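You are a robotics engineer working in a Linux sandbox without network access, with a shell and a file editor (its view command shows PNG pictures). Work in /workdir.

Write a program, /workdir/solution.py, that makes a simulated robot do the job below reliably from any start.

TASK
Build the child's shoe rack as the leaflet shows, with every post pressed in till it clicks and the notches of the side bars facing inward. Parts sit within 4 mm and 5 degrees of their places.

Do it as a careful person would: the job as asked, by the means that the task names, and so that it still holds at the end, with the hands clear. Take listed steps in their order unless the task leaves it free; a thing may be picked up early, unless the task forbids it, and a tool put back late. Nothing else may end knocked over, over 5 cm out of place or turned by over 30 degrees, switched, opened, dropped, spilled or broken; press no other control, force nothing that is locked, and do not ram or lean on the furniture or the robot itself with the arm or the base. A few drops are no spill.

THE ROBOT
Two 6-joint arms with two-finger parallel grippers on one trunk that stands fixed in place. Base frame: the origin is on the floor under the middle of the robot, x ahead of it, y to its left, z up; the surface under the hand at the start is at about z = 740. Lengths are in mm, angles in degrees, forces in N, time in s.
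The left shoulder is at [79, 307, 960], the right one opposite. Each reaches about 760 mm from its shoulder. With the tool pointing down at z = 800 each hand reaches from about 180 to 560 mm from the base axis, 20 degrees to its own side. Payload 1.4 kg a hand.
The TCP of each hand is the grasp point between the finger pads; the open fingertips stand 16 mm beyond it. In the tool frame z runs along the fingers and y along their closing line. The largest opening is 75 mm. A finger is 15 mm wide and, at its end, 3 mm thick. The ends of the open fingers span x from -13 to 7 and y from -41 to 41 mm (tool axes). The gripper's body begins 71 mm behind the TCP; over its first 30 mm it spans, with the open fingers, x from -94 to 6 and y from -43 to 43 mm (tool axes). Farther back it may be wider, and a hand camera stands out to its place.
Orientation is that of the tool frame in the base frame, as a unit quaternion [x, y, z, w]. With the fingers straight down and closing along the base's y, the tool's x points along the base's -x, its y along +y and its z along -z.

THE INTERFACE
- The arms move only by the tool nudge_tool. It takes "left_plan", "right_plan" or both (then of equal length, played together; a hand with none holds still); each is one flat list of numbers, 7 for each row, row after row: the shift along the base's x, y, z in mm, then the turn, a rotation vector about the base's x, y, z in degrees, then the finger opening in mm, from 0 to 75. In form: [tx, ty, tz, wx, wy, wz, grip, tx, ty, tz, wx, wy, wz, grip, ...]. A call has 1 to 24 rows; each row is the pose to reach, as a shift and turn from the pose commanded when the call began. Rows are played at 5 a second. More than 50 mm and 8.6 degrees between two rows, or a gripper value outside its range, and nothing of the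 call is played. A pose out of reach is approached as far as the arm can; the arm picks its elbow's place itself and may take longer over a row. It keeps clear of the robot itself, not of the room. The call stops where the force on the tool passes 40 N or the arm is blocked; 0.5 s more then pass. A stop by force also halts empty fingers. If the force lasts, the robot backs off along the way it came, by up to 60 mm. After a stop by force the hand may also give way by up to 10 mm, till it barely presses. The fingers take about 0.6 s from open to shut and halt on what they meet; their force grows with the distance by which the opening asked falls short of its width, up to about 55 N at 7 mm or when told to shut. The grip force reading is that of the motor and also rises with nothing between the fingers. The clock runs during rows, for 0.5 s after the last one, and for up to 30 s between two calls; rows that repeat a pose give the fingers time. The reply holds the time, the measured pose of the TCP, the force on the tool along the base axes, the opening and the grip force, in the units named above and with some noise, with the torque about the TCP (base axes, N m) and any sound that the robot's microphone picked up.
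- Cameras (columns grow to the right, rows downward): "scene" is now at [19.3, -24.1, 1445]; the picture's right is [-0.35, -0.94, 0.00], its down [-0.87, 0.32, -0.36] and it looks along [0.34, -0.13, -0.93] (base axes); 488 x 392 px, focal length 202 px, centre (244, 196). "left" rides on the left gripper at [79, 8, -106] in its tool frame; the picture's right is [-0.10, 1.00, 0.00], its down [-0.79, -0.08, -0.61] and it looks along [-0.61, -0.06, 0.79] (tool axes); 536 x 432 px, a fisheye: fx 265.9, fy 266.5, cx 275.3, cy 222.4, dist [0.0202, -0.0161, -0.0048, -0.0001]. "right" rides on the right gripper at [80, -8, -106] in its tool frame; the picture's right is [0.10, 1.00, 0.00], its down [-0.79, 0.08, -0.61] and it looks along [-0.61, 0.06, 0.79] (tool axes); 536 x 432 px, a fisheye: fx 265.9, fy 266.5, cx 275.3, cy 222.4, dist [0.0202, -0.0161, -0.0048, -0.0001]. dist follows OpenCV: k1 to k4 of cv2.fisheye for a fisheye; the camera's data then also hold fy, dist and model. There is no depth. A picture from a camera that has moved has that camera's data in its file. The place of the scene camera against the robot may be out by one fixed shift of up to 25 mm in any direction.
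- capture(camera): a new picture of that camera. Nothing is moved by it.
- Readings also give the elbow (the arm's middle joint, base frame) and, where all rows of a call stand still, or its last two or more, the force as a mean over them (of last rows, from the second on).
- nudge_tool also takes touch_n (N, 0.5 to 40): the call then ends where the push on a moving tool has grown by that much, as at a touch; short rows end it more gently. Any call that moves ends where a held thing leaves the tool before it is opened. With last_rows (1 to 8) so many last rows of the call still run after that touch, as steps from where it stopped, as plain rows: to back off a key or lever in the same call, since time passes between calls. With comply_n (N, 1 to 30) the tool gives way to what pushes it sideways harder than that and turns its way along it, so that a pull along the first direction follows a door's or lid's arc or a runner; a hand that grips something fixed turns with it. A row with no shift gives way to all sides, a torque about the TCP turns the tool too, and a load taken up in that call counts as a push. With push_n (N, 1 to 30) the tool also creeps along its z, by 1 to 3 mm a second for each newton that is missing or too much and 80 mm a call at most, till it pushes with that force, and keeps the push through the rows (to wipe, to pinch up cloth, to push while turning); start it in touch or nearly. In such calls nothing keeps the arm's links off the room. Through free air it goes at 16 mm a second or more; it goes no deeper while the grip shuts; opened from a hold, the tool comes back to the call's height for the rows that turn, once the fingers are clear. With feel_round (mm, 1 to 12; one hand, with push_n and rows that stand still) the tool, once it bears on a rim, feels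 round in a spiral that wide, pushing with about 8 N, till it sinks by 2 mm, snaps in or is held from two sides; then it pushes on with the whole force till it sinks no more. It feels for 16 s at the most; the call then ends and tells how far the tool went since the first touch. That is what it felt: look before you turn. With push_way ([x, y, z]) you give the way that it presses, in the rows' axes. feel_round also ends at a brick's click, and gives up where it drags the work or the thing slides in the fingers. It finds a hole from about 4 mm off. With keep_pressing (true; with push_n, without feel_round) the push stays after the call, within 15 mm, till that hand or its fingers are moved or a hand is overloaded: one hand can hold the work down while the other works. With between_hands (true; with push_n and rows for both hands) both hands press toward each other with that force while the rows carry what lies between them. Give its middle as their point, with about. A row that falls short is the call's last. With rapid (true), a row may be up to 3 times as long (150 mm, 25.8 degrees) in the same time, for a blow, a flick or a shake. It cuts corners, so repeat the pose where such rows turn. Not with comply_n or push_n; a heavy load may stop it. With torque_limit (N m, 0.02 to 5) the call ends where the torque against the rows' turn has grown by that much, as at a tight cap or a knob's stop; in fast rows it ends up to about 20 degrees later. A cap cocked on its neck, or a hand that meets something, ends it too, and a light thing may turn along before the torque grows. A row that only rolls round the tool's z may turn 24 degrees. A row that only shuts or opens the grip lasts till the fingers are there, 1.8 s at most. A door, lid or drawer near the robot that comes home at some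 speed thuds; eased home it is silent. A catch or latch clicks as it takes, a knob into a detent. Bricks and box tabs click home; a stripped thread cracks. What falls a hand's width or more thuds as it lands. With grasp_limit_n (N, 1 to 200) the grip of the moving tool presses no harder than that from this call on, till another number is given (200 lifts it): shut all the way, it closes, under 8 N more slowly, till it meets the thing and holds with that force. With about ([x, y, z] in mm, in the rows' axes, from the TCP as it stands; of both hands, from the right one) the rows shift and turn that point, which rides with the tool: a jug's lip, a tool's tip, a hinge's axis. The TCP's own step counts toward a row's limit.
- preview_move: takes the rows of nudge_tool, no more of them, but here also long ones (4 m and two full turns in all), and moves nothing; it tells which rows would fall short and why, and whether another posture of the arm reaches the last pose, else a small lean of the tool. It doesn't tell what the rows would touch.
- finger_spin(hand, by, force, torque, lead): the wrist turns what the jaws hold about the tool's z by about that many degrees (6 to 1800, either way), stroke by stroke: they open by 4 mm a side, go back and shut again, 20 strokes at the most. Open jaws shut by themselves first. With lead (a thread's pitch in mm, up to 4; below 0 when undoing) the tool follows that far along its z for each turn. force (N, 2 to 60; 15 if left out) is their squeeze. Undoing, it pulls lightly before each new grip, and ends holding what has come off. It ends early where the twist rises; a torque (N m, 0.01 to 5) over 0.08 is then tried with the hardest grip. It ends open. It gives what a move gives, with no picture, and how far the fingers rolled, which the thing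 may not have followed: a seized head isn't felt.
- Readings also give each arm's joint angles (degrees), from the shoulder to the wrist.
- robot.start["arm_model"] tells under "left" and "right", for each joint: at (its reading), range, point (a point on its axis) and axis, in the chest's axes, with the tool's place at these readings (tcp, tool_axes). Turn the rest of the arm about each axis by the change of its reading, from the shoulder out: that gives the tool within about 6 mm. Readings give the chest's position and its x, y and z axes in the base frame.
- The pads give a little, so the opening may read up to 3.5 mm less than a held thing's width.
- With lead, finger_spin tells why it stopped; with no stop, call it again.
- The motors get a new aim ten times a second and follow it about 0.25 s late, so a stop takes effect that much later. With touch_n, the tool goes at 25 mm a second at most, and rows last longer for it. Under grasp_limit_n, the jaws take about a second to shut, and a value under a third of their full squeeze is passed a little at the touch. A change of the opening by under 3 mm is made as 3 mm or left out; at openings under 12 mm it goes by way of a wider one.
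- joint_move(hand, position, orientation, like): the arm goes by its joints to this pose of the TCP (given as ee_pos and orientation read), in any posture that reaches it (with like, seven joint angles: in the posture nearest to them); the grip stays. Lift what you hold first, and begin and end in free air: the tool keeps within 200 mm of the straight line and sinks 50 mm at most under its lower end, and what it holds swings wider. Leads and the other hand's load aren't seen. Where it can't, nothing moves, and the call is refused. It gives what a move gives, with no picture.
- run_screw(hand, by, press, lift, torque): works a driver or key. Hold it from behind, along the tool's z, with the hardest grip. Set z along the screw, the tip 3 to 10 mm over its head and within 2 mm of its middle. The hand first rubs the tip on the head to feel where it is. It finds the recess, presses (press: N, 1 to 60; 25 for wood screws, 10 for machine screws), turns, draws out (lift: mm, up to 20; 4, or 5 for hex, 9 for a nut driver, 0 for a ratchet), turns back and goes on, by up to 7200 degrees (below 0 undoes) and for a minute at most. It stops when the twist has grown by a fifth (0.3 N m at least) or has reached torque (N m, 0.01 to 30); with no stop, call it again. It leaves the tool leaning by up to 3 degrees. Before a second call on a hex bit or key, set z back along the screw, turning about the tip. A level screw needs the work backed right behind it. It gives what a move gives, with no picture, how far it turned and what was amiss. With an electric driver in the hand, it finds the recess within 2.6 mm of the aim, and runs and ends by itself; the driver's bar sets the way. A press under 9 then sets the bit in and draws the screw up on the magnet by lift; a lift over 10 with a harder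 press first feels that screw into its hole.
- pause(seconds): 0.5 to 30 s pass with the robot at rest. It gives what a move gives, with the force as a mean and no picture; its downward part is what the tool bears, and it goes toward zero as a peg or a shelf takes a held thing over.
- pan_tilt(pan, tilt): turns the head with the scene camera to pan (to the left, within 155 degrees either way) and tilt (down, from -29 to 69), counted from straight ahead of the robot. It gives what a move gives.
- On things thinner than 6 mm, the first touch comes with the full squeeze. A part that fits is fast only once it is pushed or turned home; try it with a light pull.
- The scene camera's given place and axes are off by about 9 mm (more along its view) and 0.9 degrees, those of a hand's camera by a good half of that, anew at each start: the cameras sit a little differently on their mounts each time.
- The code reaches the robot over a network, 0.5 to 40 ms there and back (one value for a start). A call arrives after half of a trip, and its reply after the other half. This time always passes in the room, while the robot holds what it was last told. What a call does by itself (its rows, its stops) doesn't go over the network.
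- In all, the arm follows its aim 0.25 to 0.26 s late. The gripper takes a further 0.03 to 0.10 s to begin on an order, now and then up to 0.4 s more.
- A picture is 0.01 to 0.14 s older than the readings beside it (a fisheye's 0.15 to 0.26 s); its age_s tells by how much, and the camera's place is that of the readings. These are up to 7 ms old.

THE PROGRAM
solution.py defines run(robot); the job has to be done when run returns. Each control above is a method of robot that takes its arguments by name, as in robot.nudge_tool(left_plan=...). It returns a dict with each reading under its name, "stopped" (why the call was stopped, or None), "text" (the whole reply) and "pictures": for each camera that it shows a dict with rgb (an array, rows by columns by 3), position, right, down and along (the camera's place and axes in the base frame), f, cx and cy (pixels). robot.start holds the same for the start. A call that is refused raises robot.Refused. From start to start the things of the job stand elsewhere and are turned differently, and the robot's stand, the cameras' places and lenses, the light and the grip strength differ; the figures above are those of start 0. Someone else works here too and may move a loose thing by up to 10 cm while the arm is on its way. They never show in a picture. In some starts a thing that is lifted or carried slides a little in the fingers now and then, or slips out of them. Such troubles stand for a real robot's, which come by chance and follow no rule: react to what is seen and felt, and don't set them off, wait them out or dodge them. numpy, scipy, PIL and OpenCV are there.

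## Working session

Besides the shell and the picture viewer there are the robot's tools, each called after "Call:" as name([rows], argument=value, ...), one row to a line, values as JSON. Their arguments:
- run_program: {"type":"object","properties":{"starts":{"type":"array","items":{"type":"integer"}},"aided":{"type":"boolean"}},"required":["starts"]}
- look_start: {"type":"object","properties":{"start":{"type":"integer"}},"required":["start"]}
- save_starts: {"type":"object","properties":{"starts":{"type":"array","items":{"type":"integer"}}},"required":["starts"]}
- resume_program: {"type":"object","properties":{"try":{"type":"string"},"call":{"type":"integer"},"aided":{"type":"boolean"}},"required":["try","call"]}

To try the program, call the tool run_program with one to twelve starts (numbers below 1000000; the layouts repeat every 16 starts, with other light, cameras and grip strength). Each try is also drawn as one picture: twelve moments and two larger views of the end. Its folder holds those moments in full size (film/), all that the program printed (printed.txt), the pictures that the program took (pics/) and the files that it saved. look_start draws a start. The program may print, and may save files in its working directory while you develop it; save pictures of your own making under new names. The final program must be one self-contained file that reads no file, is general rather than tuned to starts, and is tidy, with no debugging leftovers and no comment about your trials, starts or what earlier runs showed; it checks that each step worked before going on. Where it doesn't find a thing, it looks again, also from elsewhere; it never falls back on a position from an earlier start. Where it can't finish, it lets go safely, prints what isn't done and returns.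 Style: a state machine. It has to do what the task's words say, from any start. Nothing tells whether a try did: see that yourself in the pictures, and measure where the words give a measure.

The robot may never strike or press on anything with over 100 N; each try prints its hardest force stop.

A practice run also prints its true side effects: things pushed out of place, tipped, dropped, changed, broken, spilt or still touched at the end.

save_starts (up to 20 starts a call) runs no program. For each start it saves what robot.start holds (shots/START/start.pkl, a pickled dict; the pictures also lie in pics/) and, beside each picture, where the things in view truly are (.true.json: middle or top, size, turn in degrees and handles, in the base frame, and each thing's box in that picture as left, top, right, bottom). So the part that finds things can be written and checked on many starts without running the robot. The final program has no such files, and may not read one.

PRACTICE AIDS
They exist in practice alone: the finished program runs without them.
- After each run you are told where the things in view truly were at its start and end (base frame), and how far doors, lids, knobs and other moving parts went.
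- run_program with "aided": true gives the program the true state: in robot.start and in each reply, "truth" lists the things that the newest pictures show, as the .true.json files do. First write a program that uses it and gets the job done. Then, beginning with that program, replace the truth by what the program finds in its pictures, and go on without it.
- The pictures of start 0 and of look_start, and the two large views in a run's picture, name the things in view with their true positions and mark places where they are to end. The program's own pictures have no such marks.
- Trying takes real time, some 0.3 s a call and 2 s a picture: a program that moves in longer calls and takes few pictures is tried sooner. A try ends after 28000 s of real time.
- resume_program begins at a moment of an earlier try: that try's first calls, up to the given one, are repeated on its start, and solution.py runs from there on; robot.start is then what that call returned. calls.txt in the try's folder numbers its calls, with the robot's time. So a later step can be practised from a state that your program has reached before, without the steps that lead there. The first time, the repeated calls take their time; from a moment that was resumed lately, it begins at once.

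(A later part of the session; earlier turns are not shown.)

```bash
cd /workdir; cat dev/trace.py dev/snap.py; cat dev/fake.py; cat dev/fk.sh; cat build.py
```

```text
np.set_printoptions(precision=1, suppress=True, linewidth=200)
NAMES = {'bottom shelf': SHELF, 'rack post': POST, 'rack rail': RAIL, 'middle side bar': MIDDLE_BAR, 'top side bar': TOP_BAR}
LOG = open('trace.txt', 'w', buffering=1)
def log(*a): print(*a, file=LOG)
TIMES = collections.Counter()
class Proxy:
    def __init__(s, robot): s.robot, s.start, s.Refused, s.n, s.last, s.truth = robot, robot.start, robot.Refused, 0, None, None
    def __getattr__(s, name):
        def call(**kw):
            s.n += 1; t0 = time.time()
            r = getattr(s.robot, name)(**kw); TIMES[name] += time.time() - t0; TIMES[name + ' n'] += 1
            if r.get('truth'): s.truth = r['truth']
            if name == 'capture': s.last = r
            elif name == 'preview_move':
                if 'every row' not in r['text']: log('      PREVIEW', r['text'])
            else:
                ex = [l for l in r['text'].split('\n') if not l.startswith(('left_', 'right_', 'chest', 'head', 't:', 'truth')) and 'joints allow' not in l]
                h = next((h for h in HANDS if h + '_plan' in kw), None)
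                if h: log('      #%d t=%.0f' % (s.n, r['t']), h, len(kw[h + '_plan']) // 7, 'rows', np.array(r[h + '_ee_pos']), 'F', np.array(r[h + '_contact_force']), 'w', r[h + '_grip_width'], ' | '.join(ex)[:400])
            return r
        return call
def overlay(sight, view, fits, s=1.5):
    b = sight.belief; img = cv2.resize((255 * (view.rgb / 255) ** .8)[:, :, ::-1].astype(np.uint8), None, fx=s, fy=s, interpolation=cv2.INTER_CUBIC)
    for t in b.known():
        X = inv(b.camera(view.name)) @ b.where(t); P, o = sight.outline(view, t.kind, X, sight.surroundings(view.name, thing=t))
        for u in (view.pixels(apply(X, P)) + .5) * s - .5: cv2.circle(img, tuple(np.round(u * 16).astype(int)), 10, (255, 0, 255), -1, cv2.LINE_AA, 4)
        if t.kind in BARS:
            u = (view.pixels(apply(X, [[0, 0, 34], [22, 0, 34]])) * s).astype(int); cv2.line(img, tuple(u[0]), tuple(u[1]), (0, 255, 255), 1)
        if fits.get(t) and len(P):
            u = (view.pixels(apply(X, P.mean(0))) * s).astype(int); cv2.putText(img, '%d' % (100 * fits[t].share), tuple(u), 0, .45, (0, 255, 0), 1)
    return img
def truth_errors(job):
    b, out = job.belief, []
    def mid(t): return apply(b.where(t), t.kind.shape.ball[:3] * (t.kind is not SHELF) + [0, 0, 13 * (t.kind is SHELF)])
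    for t in [b.shelf] + ([job.move.part] if job.move else []):
        c = [np.array(x['centre']) for x in job.robot.truth or [] if NAMES.get(x['name']) is t.kind]
        if t.pose is not None and c: d = min((mid(t) - x for x in c), key=norm); out.append(f'{t.kind.name} {d}')
    return '; '.join(out)
FITS = {}
_follow, _look, _press, _hover = Sight.follow, Job.look, Arm.press, Job.hover
def follow(s, view, t):
    FITS[t] = f = _follow(s, view, t); return f
def look(s, hand):
    n = s.robot.n + 1; FITS.clear(); dump_obj(s, f'snaps/look{n:03d}.pkl'); t0 = time.process_time()
    v = _look(s, hand); b = s.belief
    log(f'    look #{n} {hand} {time.process_time() - t0:.1f}s known {len(b.known())}', ' '.join(f'{t.kind.name[:2]}{b.things.index(t)}:{f.share * 100:.0f}/{f.count}' for t, f in FITS.items() if f), '|', truth_errors(s))
    p = s.move and s.move.part
    if p and p.hand and s.move.action == 'fit': log('       misfit', s.misfit(p, b.shelf.pose @ s.seat.pose).ravel(), 'unsure %.2f' % s.unsure(p))
    cv2.imwrite(f'over/{n:03d}.jpg', overlay(s.sight, v, FITS)); return v
def press(s, q, point, force): log('     press', force); _press(s, q, point, force)
def hover(s, arm, T, place, good=0.0):
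    _hover(s, arm, T, place, good); log('       hovered', s.misfit(s.belief.held(arm.hand), place).ravel())
Sight.follow, Job.look, Arm.press, Job.hover = follow, look, press, hover
def wrap(name, f):
    def state(s):
        m = s.move
        if name not in ('recover',) or True: dump_obj(s, f'snaps/state{s.robot.n:03d}_{name}.pkl')
        log(f'#{s.robot.n} {name}: {s.seat.name}', (m.hand, round(float(m.cost), 1), m.tool[:3, 3], m.tool[:3, 2]) if m and name in ('pick', 'fit', 'hand_over', 'set_down') else '')
        try: return f(s)
        except Trouble as t: log('  TROUBLE', t); raise
    setattr(Job, name, state)
for _n in STATES: wrap(_n, getattr(Job, _n))
def run(robot):
    os.makedirs('snaps', exist_ok=True); os.makedirs('over', exist_ok=True); robot = Proxy(robot); t0 = time.time()
    if RESUME:
        job = load_obj(RESUME, robot); name = os.path.basename(RESUME); robot.n = int(name[5:8])
        st = pickle.load(open('/workdir/shots/0/start.pkl', 'rb')); job.planner.fields = Planner(job.belief, job.room, job.sight, st).fields
        job.run(name[9:-4])
    else: Job(robot).run()
    print('calls', robot.n, 'real', round(time.time() - t0), {k: round(v) for k, v in TIMES.items()})
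import pickle, os, time, io, traceback
def dump_obj(obj, path):
    names = {id(v): k for k, v in globals().items() if isinstance(v, Kind) or (isinstance(v, type) and v.__module__ == Kind.__module__)}
    class P(pickle.Pickler):
        def persistent_id(s, o):
            if id(o) in names: return names[id(o)]
            if isinstance(o, View): return '<view>'
            if type(o).__name__ in ('Proxy', 'Fake'): return '<robot>'
    with open(path, 'wb') as f: P(f).dump(obj)
def load_obj(path, robot=None):
    class U(pickle.Unpickler):
        def persistent_load(s, k): return None if k == '<view>' else robot if k == '<robot>' else globals()[k]
    return U(open(path, 'rb')).load()
from common import *
import traceback
LAY=pickle.load(open('/workdir/dev/layouts.pkl','rb'))
class Fake:
    class Refused(Exception): pass
    def __init__(s,n):
        s.start=pickle.load(open(f'/workdir/shots/{n}/start.pkl','rb')); s.k={h:Kinematics(s.start,h) for h in HANDS}
        s.q={h:np.array(s.start[h+'_joint angles'])[JOINTS]*DEG for h in HANDS}; s.cmd={h:s.k[h].forward(s.q[h]) for h in HANDS}; s.w={h:75. for h in HANDS}; s.calls=s.pics=s.rows=0; s.pressing=False; s.worst=(99,); s.rng=np.random.default_rng(n)
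    def preview_move(s,**kw): return {'text':'every row is in reach'}
    def capture(s,camera): s.pics+=1; return {'pictures':s.start['pictures']}
    def nudge_tool(s,**kw):
        (k,plan),=kw.items(); h=k[:-5]; rows=np.reshape(plan,(-1,7)); s.calls+=1; s.rows+=len(rows); kin=s.k[h]; arm=s.job.arms[h]; last=s.cmd[h]; b=s.job.belief
        assert len(rows)<=24 and np.isfinite(rows).all()
        noise=s.rng.normal(0,.35,3)
        for r in rows:
            T=pose(expm(r[3:6]*DEG)@s.cmd[h][:3,:3],s.cmd[h][:3,3]+r[:3]+noise); d=between(last,T); last=T
            assert norm(d[:3])<50 and norm(d[3:])<8.6*DEG,d
            a=kin.inverse(T)
            if kin.margin(a)<-0.5 and (np.isnan(a).any() or np.minimum(a-kin.limits[:,0],kin.limits[:,1]-a).min()<0): print('   ROW OUT OF REACH',s.job.state,h,a/DEG); a=np.nan_to_num(a,nan=0)+np.isnan(a)*s.q[h]
            f=Arm.FRICTION+np.eye(6)[1]*.085*DEG*abs(kin.weight_torque(s.q[h])[1]); a=a-(arm.rest(s.q[h])-arm.middle-s.q[h])
            if not s.pressing: s.q[h]=np.clip(s.q[h],a-f,a+f)
            if s.job.room.low is not None and not s.pressing:
                m=s.job.move; ig=[m.part] if m and not m.part.hand==h else []
                c=s.job.room.clearance(h,s.q[h]+b.joint_error(h,s.q[h],arm.sides),s.w[h],None,ig)
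                if c<s.worst[0]: s.worst=(round(float(c)),s.job.state,s.job.seat.name,h)
        s.cmd[h]=last; g=rows[-1,6]
        if g>0: s.w[h]=g
        elif s.job.move.opening==0: s.w[h]=0
        elif s.w[h]>28:
            p=s.job.move.part; y=np.abs(s.k[h].forward(s.q[h])[:3,1]@b.where(p)[:3,:3]); s.w[h]=(p.kind.width if p.kind.round or y[0]>y[2] else 25)-3
        r={'text':'','stopped':None}
        for h in HANDS:
            T=s.k[h].forward(s.q[h]); q=np.zeros(7); q[JOINTS]=s.q[h]/DEG
            r.update({h+'_joint angles':q,h+'_ee_pos':T[:3,3],h+'_orientation':Rotation.from_matrix(T[:3,:3]).as_quat(),h+'_grip_width':s.w[h]})
        return r
def run(n,flip=0,verbose=False,prepare=None):
    L=LAY[n]; rb=Fake(n); job=rb.job=Job(rb); b=job.belief; t0=time.time(); log=[]
    def discover(view,depths):
        if b.shelf.pose is None: b.put(b.shelf,L['shelf'],spread(1,.1))
        elif b.things[1].pose is None:
            for t,k in zip(b.things[1:3],('block','holder')):
                b.put(t,L[k],spread(1,.1)); kind,slots,d=STORES[t.kind]
                for p,x in zip(b.of(kind),slots[::-1]): b.put(p,t.pose@x,d,t)
            for p,x in zip(b.of(RAIL)[::-1],L['loose rails']): b.put(p,x,spread(1,.1))
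            for kind,k in((MIDDLE_BAR,'middle'),(TOP_BAR,'top')):
                for i,(p,x) in enumerate(zip(b.of(kind),L[k])): b.put(p,x@turn('z',180*(flip>>i&1)),spread(1,.1))
            if prepare: prepare(job)
    def follow(view,t):
        X=inv(b.camera(view.name))@b.where(t); P,o=job.sight.outline(view,t.kind,X,job.sight.surroundings(view.name,thing=t))
        if len(P)<12: return
        uv,nn,mv=view.linearise(X,P,o); J=(nn[:,None]@mv)[:,0]; H=J.T@J*4*min(1,80/len(J)); H=np.linalg.inv(np.eye(6)+H@(spread([.9,.9,.3],.15) if t.kind is RAIL else spread(.2,.15)))@H
        b.observe_thing(view.name,t,Fit(X,H,np.zeros(6),1,len(P))); t.seen+=1
    job.sight.discover=discover; job.sight.follow=follow; job.sight.back_of_table=lambda v:L['wall']; job.sight.find_fingers=lambda h,v:True
    for a in job.arms.values():
        def press(q,p,f,a=a): rb.pressing=True; Arm.press(a,q,p,f); a.clicks+=1
        def relax(q,a=a): Arm.relax(a,q); rb.pressing=False
        a.press,a.relax=press,relax
    for name in 'survey choose search pick carry hand_over set_down fit secure press inspect recover finish'.split():
        def wrap(name=name,f=getattr(job,name)):
            job.state=name; t=time.time(); m=job.move
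            if name in('pick','hand_over','set_down','fit'): log.append((job.seat.kind.name[0].upper() if name=='pick' else '')+name[0]+m.hand[0]+('%.0f'%m.cost if name in('pick','fit') else ''))
            r=f()
            if verbose: print('  ',job.seat.name,name,'%.1fs'%(time.time()-t),rb.calls,rb.pics,job.move and (job.move.hand,round(job.move.cost,1),job.move.tool[:3,3],job.move.tool[:3,2]))
            return r
        setattr(job,name,wrap)
    try: job.run()
    except Exception: traceback.print_exc()
    print(f'L{n}',f'{time.time()-t0:.0f}s calls',rb.calls,'pics',rb.pics,'rows',rb.rows,'worst',rb.worst,' '.join(log),flush=True)
    return job
if __name__=='__main__':
    for a in sys.argv[2:]: run(int(a),int(sys.argv[1][0]),'v' in sys.argv[1])
#!/bin/bash
# fk.sh flip
export OMP_NUM_THREADS=1
timeout 570 python fake.py $1 0 1 2 3 4 5 6 7 > f0.txt 2>&1 & sleep 2; timeout 570 python fake.py $1 8 9 10 11 12 13 14 15 > f1.txt 2>&1; wait; cat f0.txt f1.txt | uniq -c | sed -e 's/Not done: \([^,]*\),.*/Not done: \1/' -e 's/Ppl[0-4] fl[0-4] //g' -e 's/Ppr[0-4] fr[0-4] //g' -e 's/Rpr[0-4] fr[0-4] //g' | grep -v "is built"
"""Joins src/*.py into one file.  usage: build.py OUT [extra files appended]"""
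import glob,sys
parts=[open(f).read().strip('\n') for f in sorted(glob.glob('/workdir/src/[a-z]_*.py'))+sys.argv[2:]]
open(sys.argv[1],'w').write('\n\n\n'.join(parts)+'\n')
```

```bash
cd /workdir; ./mk.sh; python -c "import ast;ast.parse(open('solution.py').read())"
```

```text
(no output)
```

Call:
run_program(starts=[4], aided=true)

```text
start 4: the program ran to its end; ended at 686 s after 636 calls; force stops 3, the hardest at 45 N; side effects: sr bar1 is still touched; picture: runs/015_start4/film.png
truly, at the start (base frame, mm): bottom shelf middle [447.0, -34.0, 753.0], turned -98.0 degrees; middle side bar middle [379.0, 434.0, 760.0], turned 153.0 degrees; middle side bar middle [388.0, 208.0, 760.0], turned 83.0 degrees; rack rail middle [475.0, -259.0, 758.0], turned 0.0 degrees; rack rail middle [475.0, -299.0, 758.0], turned 0.0 degrees; rack rail middle [475.0, -339.0, 758.0], turned 0.0 degrees; top side bar middle [421.0, 300.0, 759.0], turned -93.0 degrees; top side bar middle [590.0, 407.0, 759.0], turned -93.0 degrees; rack rail middle [475.0, -379.0, 758.0], turned 0.0 degrees; rack rail middle [475.0, -419.0, 758.0], turned 0.0 degrees; rack rail middle [475.0, -459.0, 758.0], turned 0.0 degrees; rack post middle [566.0, 336.0, 807.0], turned -90.0 degrees; rack post middle [566.0, 286.0, 807.0], turned -90.0 degrees; rack post middle [566.0, 236.0, 807.0], turned -90.0 degrees; rack post middle [566.0, 186.0, 807.0], turned -90.0 degrees; rack post middle [616.0, 336.0, 807.0], turned -90.0 degrees
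truly, at the end (base frame, mm): 
lower near right post, fit: left hand would fall short: row 3, 4, 5, 6, 7 (row 3: the arm would meet the other arm; short by 4.0 mm and 0.0 degrees; no clear posture reaches the last pose from here; it does with the tool turned by [0.0, 13.0, -8.0] degrees about the base axes)
right middle bar, pick: stopped in row 6 (left hand): the held thing left the tool; the commanded pose is now the measured one
right middle bar, recover: the middle bar has slipped out of the fingers
left middle bar: stopped in row 6 (left hand): the arm was blocked (hand on something outside); the commanded pose is now the measured one
left middle bar: pressed with the full force, but no click was heard
right middle bar, pick: stopped in row 9 (left hand): the arm was blocked (hand on something outside); the commanded pose is now the measured one
right middle bar, pick: the middle bar has been moved
right middle bar, pick: stopped in row 5 (left hand): the arm was blocked (hand on something outside); the commanded pose is now the measured one
right middle bar, pick: stopped in row 4 (left hand): the arm was blocked (hand on something outside); the commanded pose is now the measured one
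right middle bar, pick: stopped in row 3 (left hand): the force on the tool passed its limit at 42 N (the readings are from after the stop); the commanded pose is now the measured one
right middle bar, pick: stopped in row 4 (left hand): the force on the tool passed its limit at 45 N (the readings are from after the stop); the commanded pose is now the measured one
right middle bar, pick: stopped in row 4 (left hand): the arm was blocked (hand on something outside); the commanded pose is now the measured one
right middle bar, pick: stopped in row 4 (left hand): the arm was blocked (hand on something outside); the commanded pose is now the measured one
right middle bar, pick: stopped in row 4 (left hand): the force on the tool passed its limit at 42 N (the readings are from after the stop); the commanded pose is now the measured one
Not done: right middle bar, lower far rail, lower middle rail, lower near rail, upper far left post, upper far right post, upper near left post, upper near right post, left top bar, right top bar, upper far rail, upper middle rail, upper near rail
calls 636 real 1298 {'preview_move': 154, 'preview_move n': 279, 'nudge_tool': 940, 'nudge_tool n': 278, 'capture': 127, 'capture n': 79}
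```

```bash
cd /workdir; grep -v "^      #" runs/015_start4/trace.txt | cut -c1-260 | head -150
```

```text
#0 survey: lower far left post 
    look #8 left 1.6s known 4 sh0:92/413 mi11:97/146 mi12:98/164 to13:99/138 | shelf [9.2 7.4 0.1]
    look #11 left 1.5s known 4 sh0:90/186 mi12:100/145 mi11:96/151 to13:97/103 | shelf [4.9 0.4 0.1]
    look #14 left 2.0s known 14 to13:100/73 mi11:87/67 mi12:100/55 sh0:90/67 to14:99/139 po1:85/82 po5:90/77 po6:100/49 po4:84/51 po3:100/82 po9:92/53 po10:98/53 po8:57/53 po7:100/67 | shelf [ 0.3 -3.2  0. ]
    look #17 right 0.8s known 14 sh0:97/380 po1:81/64 to14:92/52 mi12:100/46 po7:55/31 po6:100/12 to13:100/27 | shelf [-0.6 -3.5 -0. ]
    look #20 right 1.1s known 21 sh0:99/292 ra2:67/119 ra15:83/99 ra16:85/99 ra17:59/99 ra18:71/99 ra19:88/96 ra20:79/85 | shelf [-1.7 -4.2 -0.2]
    look #23 right 0.5s known 21 ra2:61/119 sh0:96/371 mi12:88/146 ra16:78/100 ra15:78/86 to13:97/62 mi11:87/84 ra17:71/100 ra18:84/100 ra19:84/99 ra20:86/98 | shelf [-2.  -3.  -0.1]
#23 choose: lower far left post 
#23 pick: lower far left post ('left', 0.9, array([560.6, 332.6, 846.4]), array([ 0.5, -0. , -0.9]))
    look #26 left 0.2s known 21 po1:95/81 to14:98/120 po6:83/53 po5:93/82 po4:91/77 po10:91/53 po9:98/82 po3:80/82 po8:100/77 po7:100/31 sh0:100/24 | shelf [-3.1 -2.5 -0.1]; post [-2.1 -3.   0.7]
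#32 carry: lower far left post 
#32 fit: lower far left post ('left', 0.6, array([534.2, 103.3, 845.1]), array([ 0.4,  0.3, -0.9]))
    look #37 left 0.5s known 21 po1:79/62 to14:99/75 to13:96/84 mi12:100/70 po6:98/63 po3:99/76 po4:100/28 po8:100/22 po5:100/48 mi11:100/35 po9:100/49 po10:100/23 po7:100/33 sh0:100/58 | shelf [-3.2 -2.  -0.1]; post [-3.5 -3.  -0.1]
       misfit [  5.    1.4 -37.4] unsure 5.22
    look #40 right 0.4s known 21 sh0:81/138 po1:62/40 to14:91/43 mi12:95/98 to13:100/68 po3:60/80 po7:91/43 po6:74/70 mi11:93/27 po10:95/39 | shelf [-4.7 -3.8 -0.3]; post [-4.2 -5.   0.5]
       misfit [  3.   -0.1 -38.1] unsure 0.52
       hovered [  0.6   0.2 -23.8]
    look #43 right 0.4s known 21 sh0:79/134 po1:74/35 to14:98/47 mi12:91/100 to13:100/67 po6:73/64 po3:62/76 po7:86/44 mi11:79/28 po10:100/39 | shelf [-4.7 -3.9 -0.3]; post [-5.1 -6.   0.7]
       misfit [  0.9   0.  -23.4] unsure 0.66
       hovered [  0.4   0.4 -21.7]
#47 secure: lower far left post 
     press 16
#55 choose: lower far left post 
#55 pick: lower far right post ('left', 6.7, array([557.8, 281.9, 846.4]), array([ 0.5, -0.1, -0.9]))
    look #58 left 0.4s known 21 po1:88/81 to14:100/100 po5:93/55 po4:96/57 po10:90/82 po9:98/48 po3:84/81 po7:98/56 po6:70/83 po8:98/63 ra20:100/13 sh0:81/86 ra2:40/15 mi12:100/24 | shelf [-6.1 -4.3 -0.3]; post [-3.  -4.9  0.4]
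#66 carry: lower far right post 
#66 hand_over: lower far right post ('left', 6.5, array([ 345.3,   40.5, 1147.2]), array([ 0.4, -0.9,  0.3]))
    look #71 left 0.2s known 21 po5:97/69 | shelf [-6.1 -4.3 -0.3]; post [-2.4 -5.1  5.1]
    look #76 right 0.3s known 21 po5:97/70 po8:100/29 po9:100/28 po10:100/30 po7:100/26 | shelf [-6.4 -4.  -0.2]; post [-3.6 -4.1  1.3]
#84 carry: lower far right post 
#84 fit: lower far right post ('right', 0.4, array([ 483. , -200.9,  846. ]), array([ 0.5, -0.2, -0.9]))
    look #87 right 0.3s known 21 ra2:48/71 ra19:86/69 ra20:97/58 po5:100/70 ra18:84/70 ra17:86/69 ra16:86/66 ra15:89/63 sh0:100/92 | shelf [-4.5 -0.7 -0.3]; post [-7.  -4.   0.7]
       misfit [ -1.2  -0.2 -46.2] unsure 1.07
    look #90 left 0.2s known 21 ra2:67/46 ra20:82/55 sh0:86/121 ra19:40/15 ra18:36/14 ra17:50/12 ra15:96/50 po5:85/68 | shelf [-5.3 -2.  -0.3]; post [-8.6 -4.3  0.4]
       misfit [ -0.    0.1 -44.9] unsure 0.42
       hovered [ -0.2  -0.6 -23.7]
    look #95 left 0.4s known 21 ra2:63/38 sh0:77/116 ra20:69/52 ra19:47/15 ra18:50/14 ra17:42/12 ra15:96/50 po5:89/66 | shelf [-5.5 -2.  -0.3]; post [-8.5 -3.8  0.6]
       misfit [  0.5  -0.6 -23. ] unsure 0.69
       hovered [  0.5  -0.6 -23. ]
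#97 secure: lower far right post 
     press 16
#105 choose: lower far right post 
#105 pick: lower near left post ('left', 0.4, array([556.3, 232.7, 846.2]), array([ 0.5, -0.1, -0.9]))
    look #108 left 0.5s known 21 po1:91/69 to14:95/76 po4:98/55 po3:89/82 po9:79/80 po8:86/49 po10:95/82 po6:90/82 po7:100/68 ra20:100/17 sh0:78/96 ra2:65/20 | shelf [-5.7 -3.9 -0.3]; post [-3.  -4.2  0.3]
#114 carry: lower near left post 
#114 fit: lower near left post ('left', 0.2, array([388.9, 127.9, 847.5]), array([ 0.5, -0.1, -0.9]))
    look #117 left 0.6s known 21 sh0:91/182 ra2:67/27 po1:52/89 mi12:94/105 to13:86/94 to14:90/130 po4:69/59 ra20:79/39 po3:64/74 po7:35/31 po8:100/80 po9:100/80 po10:100/80 po5:62/84 ra15:96/26 | shelf [-6.3 -3.3 -0.3]; post [-6.8 -2.8  1.1]
       misfit [  3.3  -3.8 -41.3] unsure 5.12
    look #120 right 0.4s known 21 sh0:54/132 po1:21/56 mi12:83/133 to13:86/44 mi11:89/65 to14:75/40 po4:84/73 po6:100/84 po8:100/40 po9:100/27 po10:100/33 | shelf [-7.3 -4.  -0.3]; post [-6.1 -3.5  1.1]
       misfit [  3.6  -3.8 -40.2] unsure 0.47
       hovered [  1.1  -0.1 -22.8]
    look #125 right 0.4s known 21 sh0:55/145 po1:17/58 mi12:89/130 to13:89/44 mi11:86/65 to14:85/40 po4:88/67 po6:100/84 po8:92/40 po9:100/27 po10:100/38 | shelf [-7.3 -4.1 -0.3]; post [-7.  -3.8  0.5]
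       misfit [  1.3  -0.1 -22.6] unsure 0.65
       hovered [  0.8  -0.3 -24.4]
#129 secure: lower near left post 
     press 16
#137 choose: lower near left post 
#137 pick: lower near right post ('left', 1.2, array([555.1, 182. , 846. ]), array([ 0.5, -0.1, -0.9]))
    look #140 left 0.4s known 21 po1:68/84 to14:88/50 po3:95/55 po6:100/81 po8:82/82 po7:96/47 po9:99/80 po10:100/82 ra20:100/20 ra15:93/15 sh0:86/147 ra2:76/21 | shelf [-6.  -4.4 -0.3]; post [-4.7 -5.1  0.1]
#146 carry: lower near right post 
#146 fit: lower near right post ('left', 1.0, array([ 346., -178.,  846.]), array([ 0.1, -0.5, -0.9]))
    look #153 left 0.4s known 21 ra2:33/78 ra20:94/85 ra19:96/83 sh0:92/131 ra18:97/78 po3:92/61 ra17:88/81 ra16:75/40 ra15:88/66 po5:62/82 | shelf [-7.  -3.4 -0.4]; post [-8.1 -2.2  5.7]
       misfit [  3.2  -2.2 -40.9] unsure 1.09
    look #158 right 0.3s known 21 sh0:90/152 ra2:42/143 po1:59/37 ra20:78/97 ra19:81/97 ra18:65/98 ra17:85/98 ra16:83/98 ra15:77/98 po3:86/58 po5:100/15 po4:100/73 po6:65/52 po7:100/50 po8:100/80 po9:100/80 po10:100/69 | shelf [-7.3 -3.7 -0.4]; post [-8.6 -5.7
       misfit [  3.   -0.  -39.4] unsure 0.47
       hovered [ -0.8  -0.2 -25.6]
    look #167 right 0.5s known 21 sh0:91/169 ra2:45/139 po1:33/36 ra20:79/97 ra19:81/98 ra18:65/98 ra17:81/98 ra16:86/98 ra15:85/98 po3:98/51 po5:100/14 po4:100/69 po6:100/34 po7:100/38 po8:100/80 po9:100/80 po10:100/68 | shelf [-7.5 -3.5 -0.4]; post [-9.7 -4.
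       misfit [ -1.2  -1.7 -24.5] unsure 1.01
       hovered [ -1.1   0.1 -23. ]
      PREVIEW left hand would fall short: row 3, 4, 5, 6, 7 (row 3: the arm would meet the other arm; short by 4.0 mm and 0.0 degrees; no clear posture reaches the last pose from here; it does with the tool turned by [0.0, 13.0, -8.0] degrees about the base ax
  TROUBLE left hand would fall short: row 3, 4, 5, 6, 7 (row 3: the arm would meet the other arm; short by 4.0 mm and 0.0 degrees; no clear posture reaches the last pose from here; it does with the tool turned by [0.0, 13.0, -8.0] degrees about the base axes)
#170 recover: lower near right post 
#172 choose: lower near right post 
#172 carry: lower near right post 
#172 fit: lower near right post ('left', 1.0, array([ 343.9, -174.7,  843.4]), array([ 0.1, -0.5, -0.9]))
    look #175 left 0.4s known 21 ra2:63/65 ra20:90/84 sh0:92/131 ra19:97/87 ra18:99/79 po3:87/60 ra17:97/64 ra16:82/45 po5:73/82 ra15:89/66 | shelf [-7.5 -4.4 -0.4]; post [-9.5 -3.5  5. ]
       misfit [ -0.4  -2.7 -42.3] unsure 4.13
    look #178 right 0.5s known 21 sh0:74/156 ra2:49/111 po1:27/44 mi12:94/53 to14:100/30 ra20:76/97 ra19:79/96 ra18:69/97 ra17:84/98 ra16:80/84 ra15:80/98 po3:93/68 to13:76/17 po4:100/44 po6:100/84 po7:100/80 po8:100/80 po9:100/55 po10:100/56 | shelf [-7.8 -4.
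       misfit [ -0.5  -0.2 -41.9] unsure 0.52
       hovered [ -0.3  -0.5 -21.1]
    look #181 right 0.6s known 21 sh0:82/152 ra2:44/119 po1:25/57 mi12:87/55 ra20:77/97 to14:100/30 ra19:83/96 ra18:66/97 ra17:79/98 ra16:79/80 ra15:83/98 po3:98/62 to13:82/17 po4:100/43 po6:100/84 po7:100/80 po8:100/80 po9:100/54 po10:100/56 | shelf [-7.9 -4.
       misfit [ -0.3  -0.6 -20.7] unsure 0.65
       hovered [ -0.3  -0.6 -20.7]
#183 secure: lower near right post 
     press 16
#191 choose: lower near right post 
#191 pick: right middle bar ('left', 4.2, array([351.7, 384.6, 760.8]), array([ 0.3,  0.6, -0.7]))
    look #196 left 0.3s known 21 to13:66/117 mi11:92/114 to14:89/121 po1:18/39 po10:100/80 po9:100/37 | shelf [-7.7 -5.4 -0.5]; middle bar [-1.2 -3.   0. ]
    look #205 left 0.3s known 21 to13:68/110 mi11:92/25 to14:85/121 po1:15/39 po10:100/80 po9:100/39 | shelf [-7.7 -5.6 -0.5]; middle bar [ 3.1 -3.  62.9]
#205 carry: right middle bar 
#205 set_down: right middle bar ('left', 9.7, array([371.3, 381.2, 760. ]), array([ 0.5,  0.5, -0.7]))
    look #208 left 0.3s known 21 to13:57/122 po1:24/63 mi11:100/24 to14:92/120 po9:99/80 po10:100/80 po8:100/80 | shelf [-7.8 -5.4 -0.5]; middle bar [ 20.4 -15.4  50.1]
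#214 choose: right middle bar 
#214 pick: right middle bar ('left', 4.2, array([369.9, 380.8, 760.7]), array([ 0.5,  0.5, -0.7]))
    look #217 left 0.3s known 21 to13:48/117 mi11:95/110 po1:21/56 to14:90/122 po9:100/80 po10:100/80 po8:100/67 | shelf [-7.8 -5.4 -0.5]; middle bar [ 25.  -13.3   0.1]
    look #226 left 0.3s known 21 to13:55/113 mi11:92/25 po1:22/60 to14:90/122 po9:100/80 po10:100/80 po8:100/80 | shelf [-7.9 -5.2 -0.5]; middle bar [ 27.9 -12.4  60. ]
#226 carry: right middle bar 
#226 set_down: right middle bar ('left', 10.0, array([362.9, 432.6, 759.3]), array([ 0.7,  0.3, -0.7]))
    look #229 left 0.3s known 21 mi11:91/23 po1:52/95 to13:62/103 to14:81/106 po10:98/80 po9:100/80 po8:100/80 po7:100/80 | shelf [-7.9 -5.3 -0.5]; middle bar [30.  20.1 51.9]
#235 choose: right middle bar 
#235 pick: right middle bar ('left', 4.2, array([363.6, 433.1, 760.7]), array([ 0.6,  0.3, -0.7]))
    look #238 left 0.3s known 21 mi11:81/108 po1:59/82 to13:64/99 to14:78/105 po10:90/80 po9:100/80 po8:100/80 po7:100/80 | shelf [-7.8 -5.7 -0.5]; middle bar [33.3 19.1  0.4]
    look #247 left 0.3s known 21 mi11:100/21 po1:53/79 to13:65/92 to14:82/107 po10:99/80 po9:100/80 po8:100/80 po7:100/80 | shelf [-7.7 -5.7 -0.5]; middle bar [36.3 20.6 65. ]
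#247 carry: right middle bar 
#247 set_down: right middle bar ('left', 11.0, array([356.7, 464.3, 757.3]), array([ 0.7, -0.1, -0.7]))
    look #250 left 0.5s known 21 sh0:90/72 mi11:95/21 po1:51/47 to13:82/141 mi12:94/63 po4:51/84 po7:100/80 po6:100/84 ra20:50/18 po8:94/53 po5:61/84 | shelf [-7.5 -7.1 -0.5]; middle bar [27.1 16.8 48.1]
#256 choose: right middle bar 
#256 pick: right middle bar ('left', 4.4, array([355.7, 464.6, 760.7]), array([ 0.7, -0.2, -0.7]))
    look #259 left 0.5s known 21 sh0:87/75 mi11:95/112 po1:54/57 to13:82/140 mi12:93/58 to14:82/67 po4:58/84 po6:100/84 po7:100/70 ra20:71/17 po5:75/84 po8:100/36 | shelf [-6.9 -7.5 -0.4]; middle bar [29.5 19.5  0.2]
    look #266 left 0.4s known 21 sh0:83/81 mi11:93/28 po1:46/52 to13:82/142 mi12:96/54 po4:56/84 po7:100/80 po6:100/84 po8:100/66 ra20:65/17 po5:70/84 po9:100/28 | shelf [-6.7 -7.7 -0.4]; middle bar [28.3 20.8 58.8]
#266 carry: right middle bar 
#266 set_down: right middle bar ('left', 11.1, array([393. , 401.9, 757.6]), array([ 0.6,  0.4, -0.7]))
    look #269 left 0.3s known 21 mi11:95/22 po1:27/60 to13:67/93 to14:90/125 po10:99/80 po9:100/80 po8:98/80 po7:100/53 | shelf [-6.7 -7.7 -0.4]; middle bar [52.6 -5.5 51.3]
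#275 choose: right middle bar 
#275 pick: right middle bar ('left', 4.5, array([392. , 401. , 760.7]), array([ 0.6,  0.4, -0.7]))
    look #278 left 0.2s known 21 po1:39/61 to13:70/89 mi11:92/122 to14:90/126 po10:98/80 po9:100/80 po8:100/80 po7:100/63 | shelf [-6.7 -7.7 -0.4]; middle bar [58.5 -1.6  0.2]
    look #285 left 0.4s known 21 po1:40/57 mi11:100/21 to13:69/86 to14:90/126 po10:99/80 po9:100/80 po8:100/80 po7:100/38 | shelf [-6.7 -7.7 -0.4]; middle bar [58.  -1.3 61.1]
#285 carry: right middle bar 
#285 set_down: right middle bar ('left', 11.1, array([385. , 430.3, 757.4]), array([ 0.7,  0.1, -0.7]))
    look #288 left 0.4s known 21 mi11:100/21 po1:63/81 to13:67/111 to14:97/29 mi12:89/36 po9:100/80 po8:100/80 po6:100/84 po7:100/80 po10:92/64 sh0:100/15 | shelf [-6.9 -7.5 -0.4]; middle bar [54.9  4.9 49.7]
#294 choose: right middle bar 
#294 pick: right middle bar ('left', 4.4, array([385.3, 430.3, 760.7]), array([ 0.7,  0.1, -0.7]))
    look #297 left 0.4s known 21 mi11:86/117 po1:66/80 to13:71/109 mi12:86/35 to14:90/39 po9:100/80 po8:100/80 po6:100/84 po7:100/80 po10:81/42 sh0:93/15 | shelf [-6.8 -7.4 -0.4]; middle bar [59.7  3.8 -0.1]
    look #304 left 0.5s known 21 mi11:85/26 po1:60/82 to13:72/109 to14:88/40 mi12:89/35 po9:100/80 po8:100/80 po6:100/84 po7:100/80 po10:92/66 sh0:100/17 | shelf [-6.9 -7.4 -0.4]; middle bar [60.8  4.3 56.7]
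#304 carry: right middle bar 
#304 set_down: right middle bar ('left', 10.0, array([348.4, 426.7, 759.7]), array([ 0.7, -0.2, -0.7]))
    look #307 left 0.5s known 21 sh0:78/127 mi11:87/23 to13:80/139 mi12:95/88 to14:89/107 po1:62/26 ra20:86/22 po4:50/84 po6:100/84 po3:63/84 po5:68/84 po7:100/18 po9:100/17 po10:100/13 | shelf [-6.4 -7.7 -0.4]; middle bar [ 18.9 -27.7  53.7]
#313 choose: right middle bar 
#313 pick: right middle bar ('left', 4.5, array([349. , 426.4, 760.7]), array([ 0.7, -0.3, -0.7]))
    look #316 left 0.6s known 21 sh0:75/130 mi11:96/108 ra2:0/12 to13:85/126 mi12:97/88 to14:94/72 po1:58/45 ra20:60/20 po4:50/84 po10:92/80 po9:98/80 po6:100/84 po3:56/84 po5:60/84 | shelf [-6.3 -7.9 -0.4]; middle bar [ 19.6 -28.1   0.1]
    look #325 left 0.6s known 21 sh0:73/128 mi11:95/21 ra2:0/13 to13:82/139 mi12:92/86 to14:90/107 po1:59/32 ra20:65/23 po4:50/84 po9:92/12 po6:100/84 po3:54/84 po5:67/84 po7:100/18 | shelf [-6.2 -7.9 -0.3]; middle bar [ 18.9 -27.9  57.4]
#325 carry: right middle bar 
#325 set_down: right middle bar ('left', 11.2, array([325.5, 137. , 757.3]), array([ 0.2, -0.7, -0.7]))
    look #330 left 0.4s known 21 sh0:84/104 mi12:100/133 mi11:100/21 po4:80/76 po6:100/84 ra20:94/16 po1:73/15 ra2:22/18 | shelf [-7.6 -6.5 -0.3]; middle bar [ -50.9 -114.8   52.1]
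#336 choose: right middle bar 
#336 pick: right middle bar ('left', 4.4, array([324.8, 139.5, 760.7]), array([ 0.2, -0.7, -0.7]))
    look #339 left 0.4s known 21 sh0:89/127 mi12:100/123 ra2:12/16 mi11:99/69 po4:68/66 po6:100/84 ra16:100/21 ra15:100/22 po3:36/42 po1:72/18 | shelf [-7.9 -6.3 -0.3]; middle bar [ -46.1 -118.    -0. ]
    look #346 left 0.4s known 21 sh0:87/109 mi12:100/126 ra2:0/15 mi11:86/28 po4:67/75 po6:100/84 ra20:88/17 po1:70/23 | shelf [-8.1 -6.2 -0.3]; middle bar [ -44.2 -117.4   58.1]
#346 carry: right middle bar 
#346 set_down: right middle bar ('left', 9.8, array([365.4, 440. , 759.7]), array([ 0.7,  0.2, -0.7]))
    look #351 left 0.4s known 21 mi11:73/22 po1:58/83 to13:65/101 to14:85/88 po10:86/80 po9:100/80 po8:100/80 po7:100/80 mi12:92/26 | shelf [-8.1 -6.2 -0.3]; middle bar [38.3 20.  52.7]
#357 choose: right middle bar 
#357 pick: right middle bar ('left', 4.3, array([365.8, 440.1, 760.7]), array([ 0.7,  0.2, -0.7]))
    look #360 left 0.3s known 21 mi11:81/107 po1:60/82 to13:61/102 to14:81/81 po10:95/80 po9:100/80 po8:100/80 po7:100/80 mi12:100/25 | shelf [-8.1 -6.2 -0.3]; middle bar [39.1 21.1  0.2]
    look #369 left 0.4s known 21 mi11:89/28 po1:56/82 to13:64/102 to14:81/84 po10:89/80 po9:100/80 po8:100/80 po7:100/80 mi12:100/25 | shelf [-8.1 -6.2 -0.3]; middle bar [39.5 21.  57.5]
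#369 carry: right middle bar 
#369 set_down: right middle bar ('left', 9.8, array([400.3, 408.2, 760.2]), array([ 0.6,  0.4, -0.7]))
    look #372 left 0.3s known 21 po1:37/62 mi11:96/25 to13:64/86 to14:84/123 po10:96/80 po9:100/80 po8:100/80 po7:100/80 | shelf [-8.1 -6.2 -0.3]; middle bar [61.9 -1.4 53.1]
#378 choose: right middle bar 
#378 pick: right middle bar ('left', 4.3, array([400.8, 407.9, 760.7]), array([ 0.6,  0.4, -0.7]))
```

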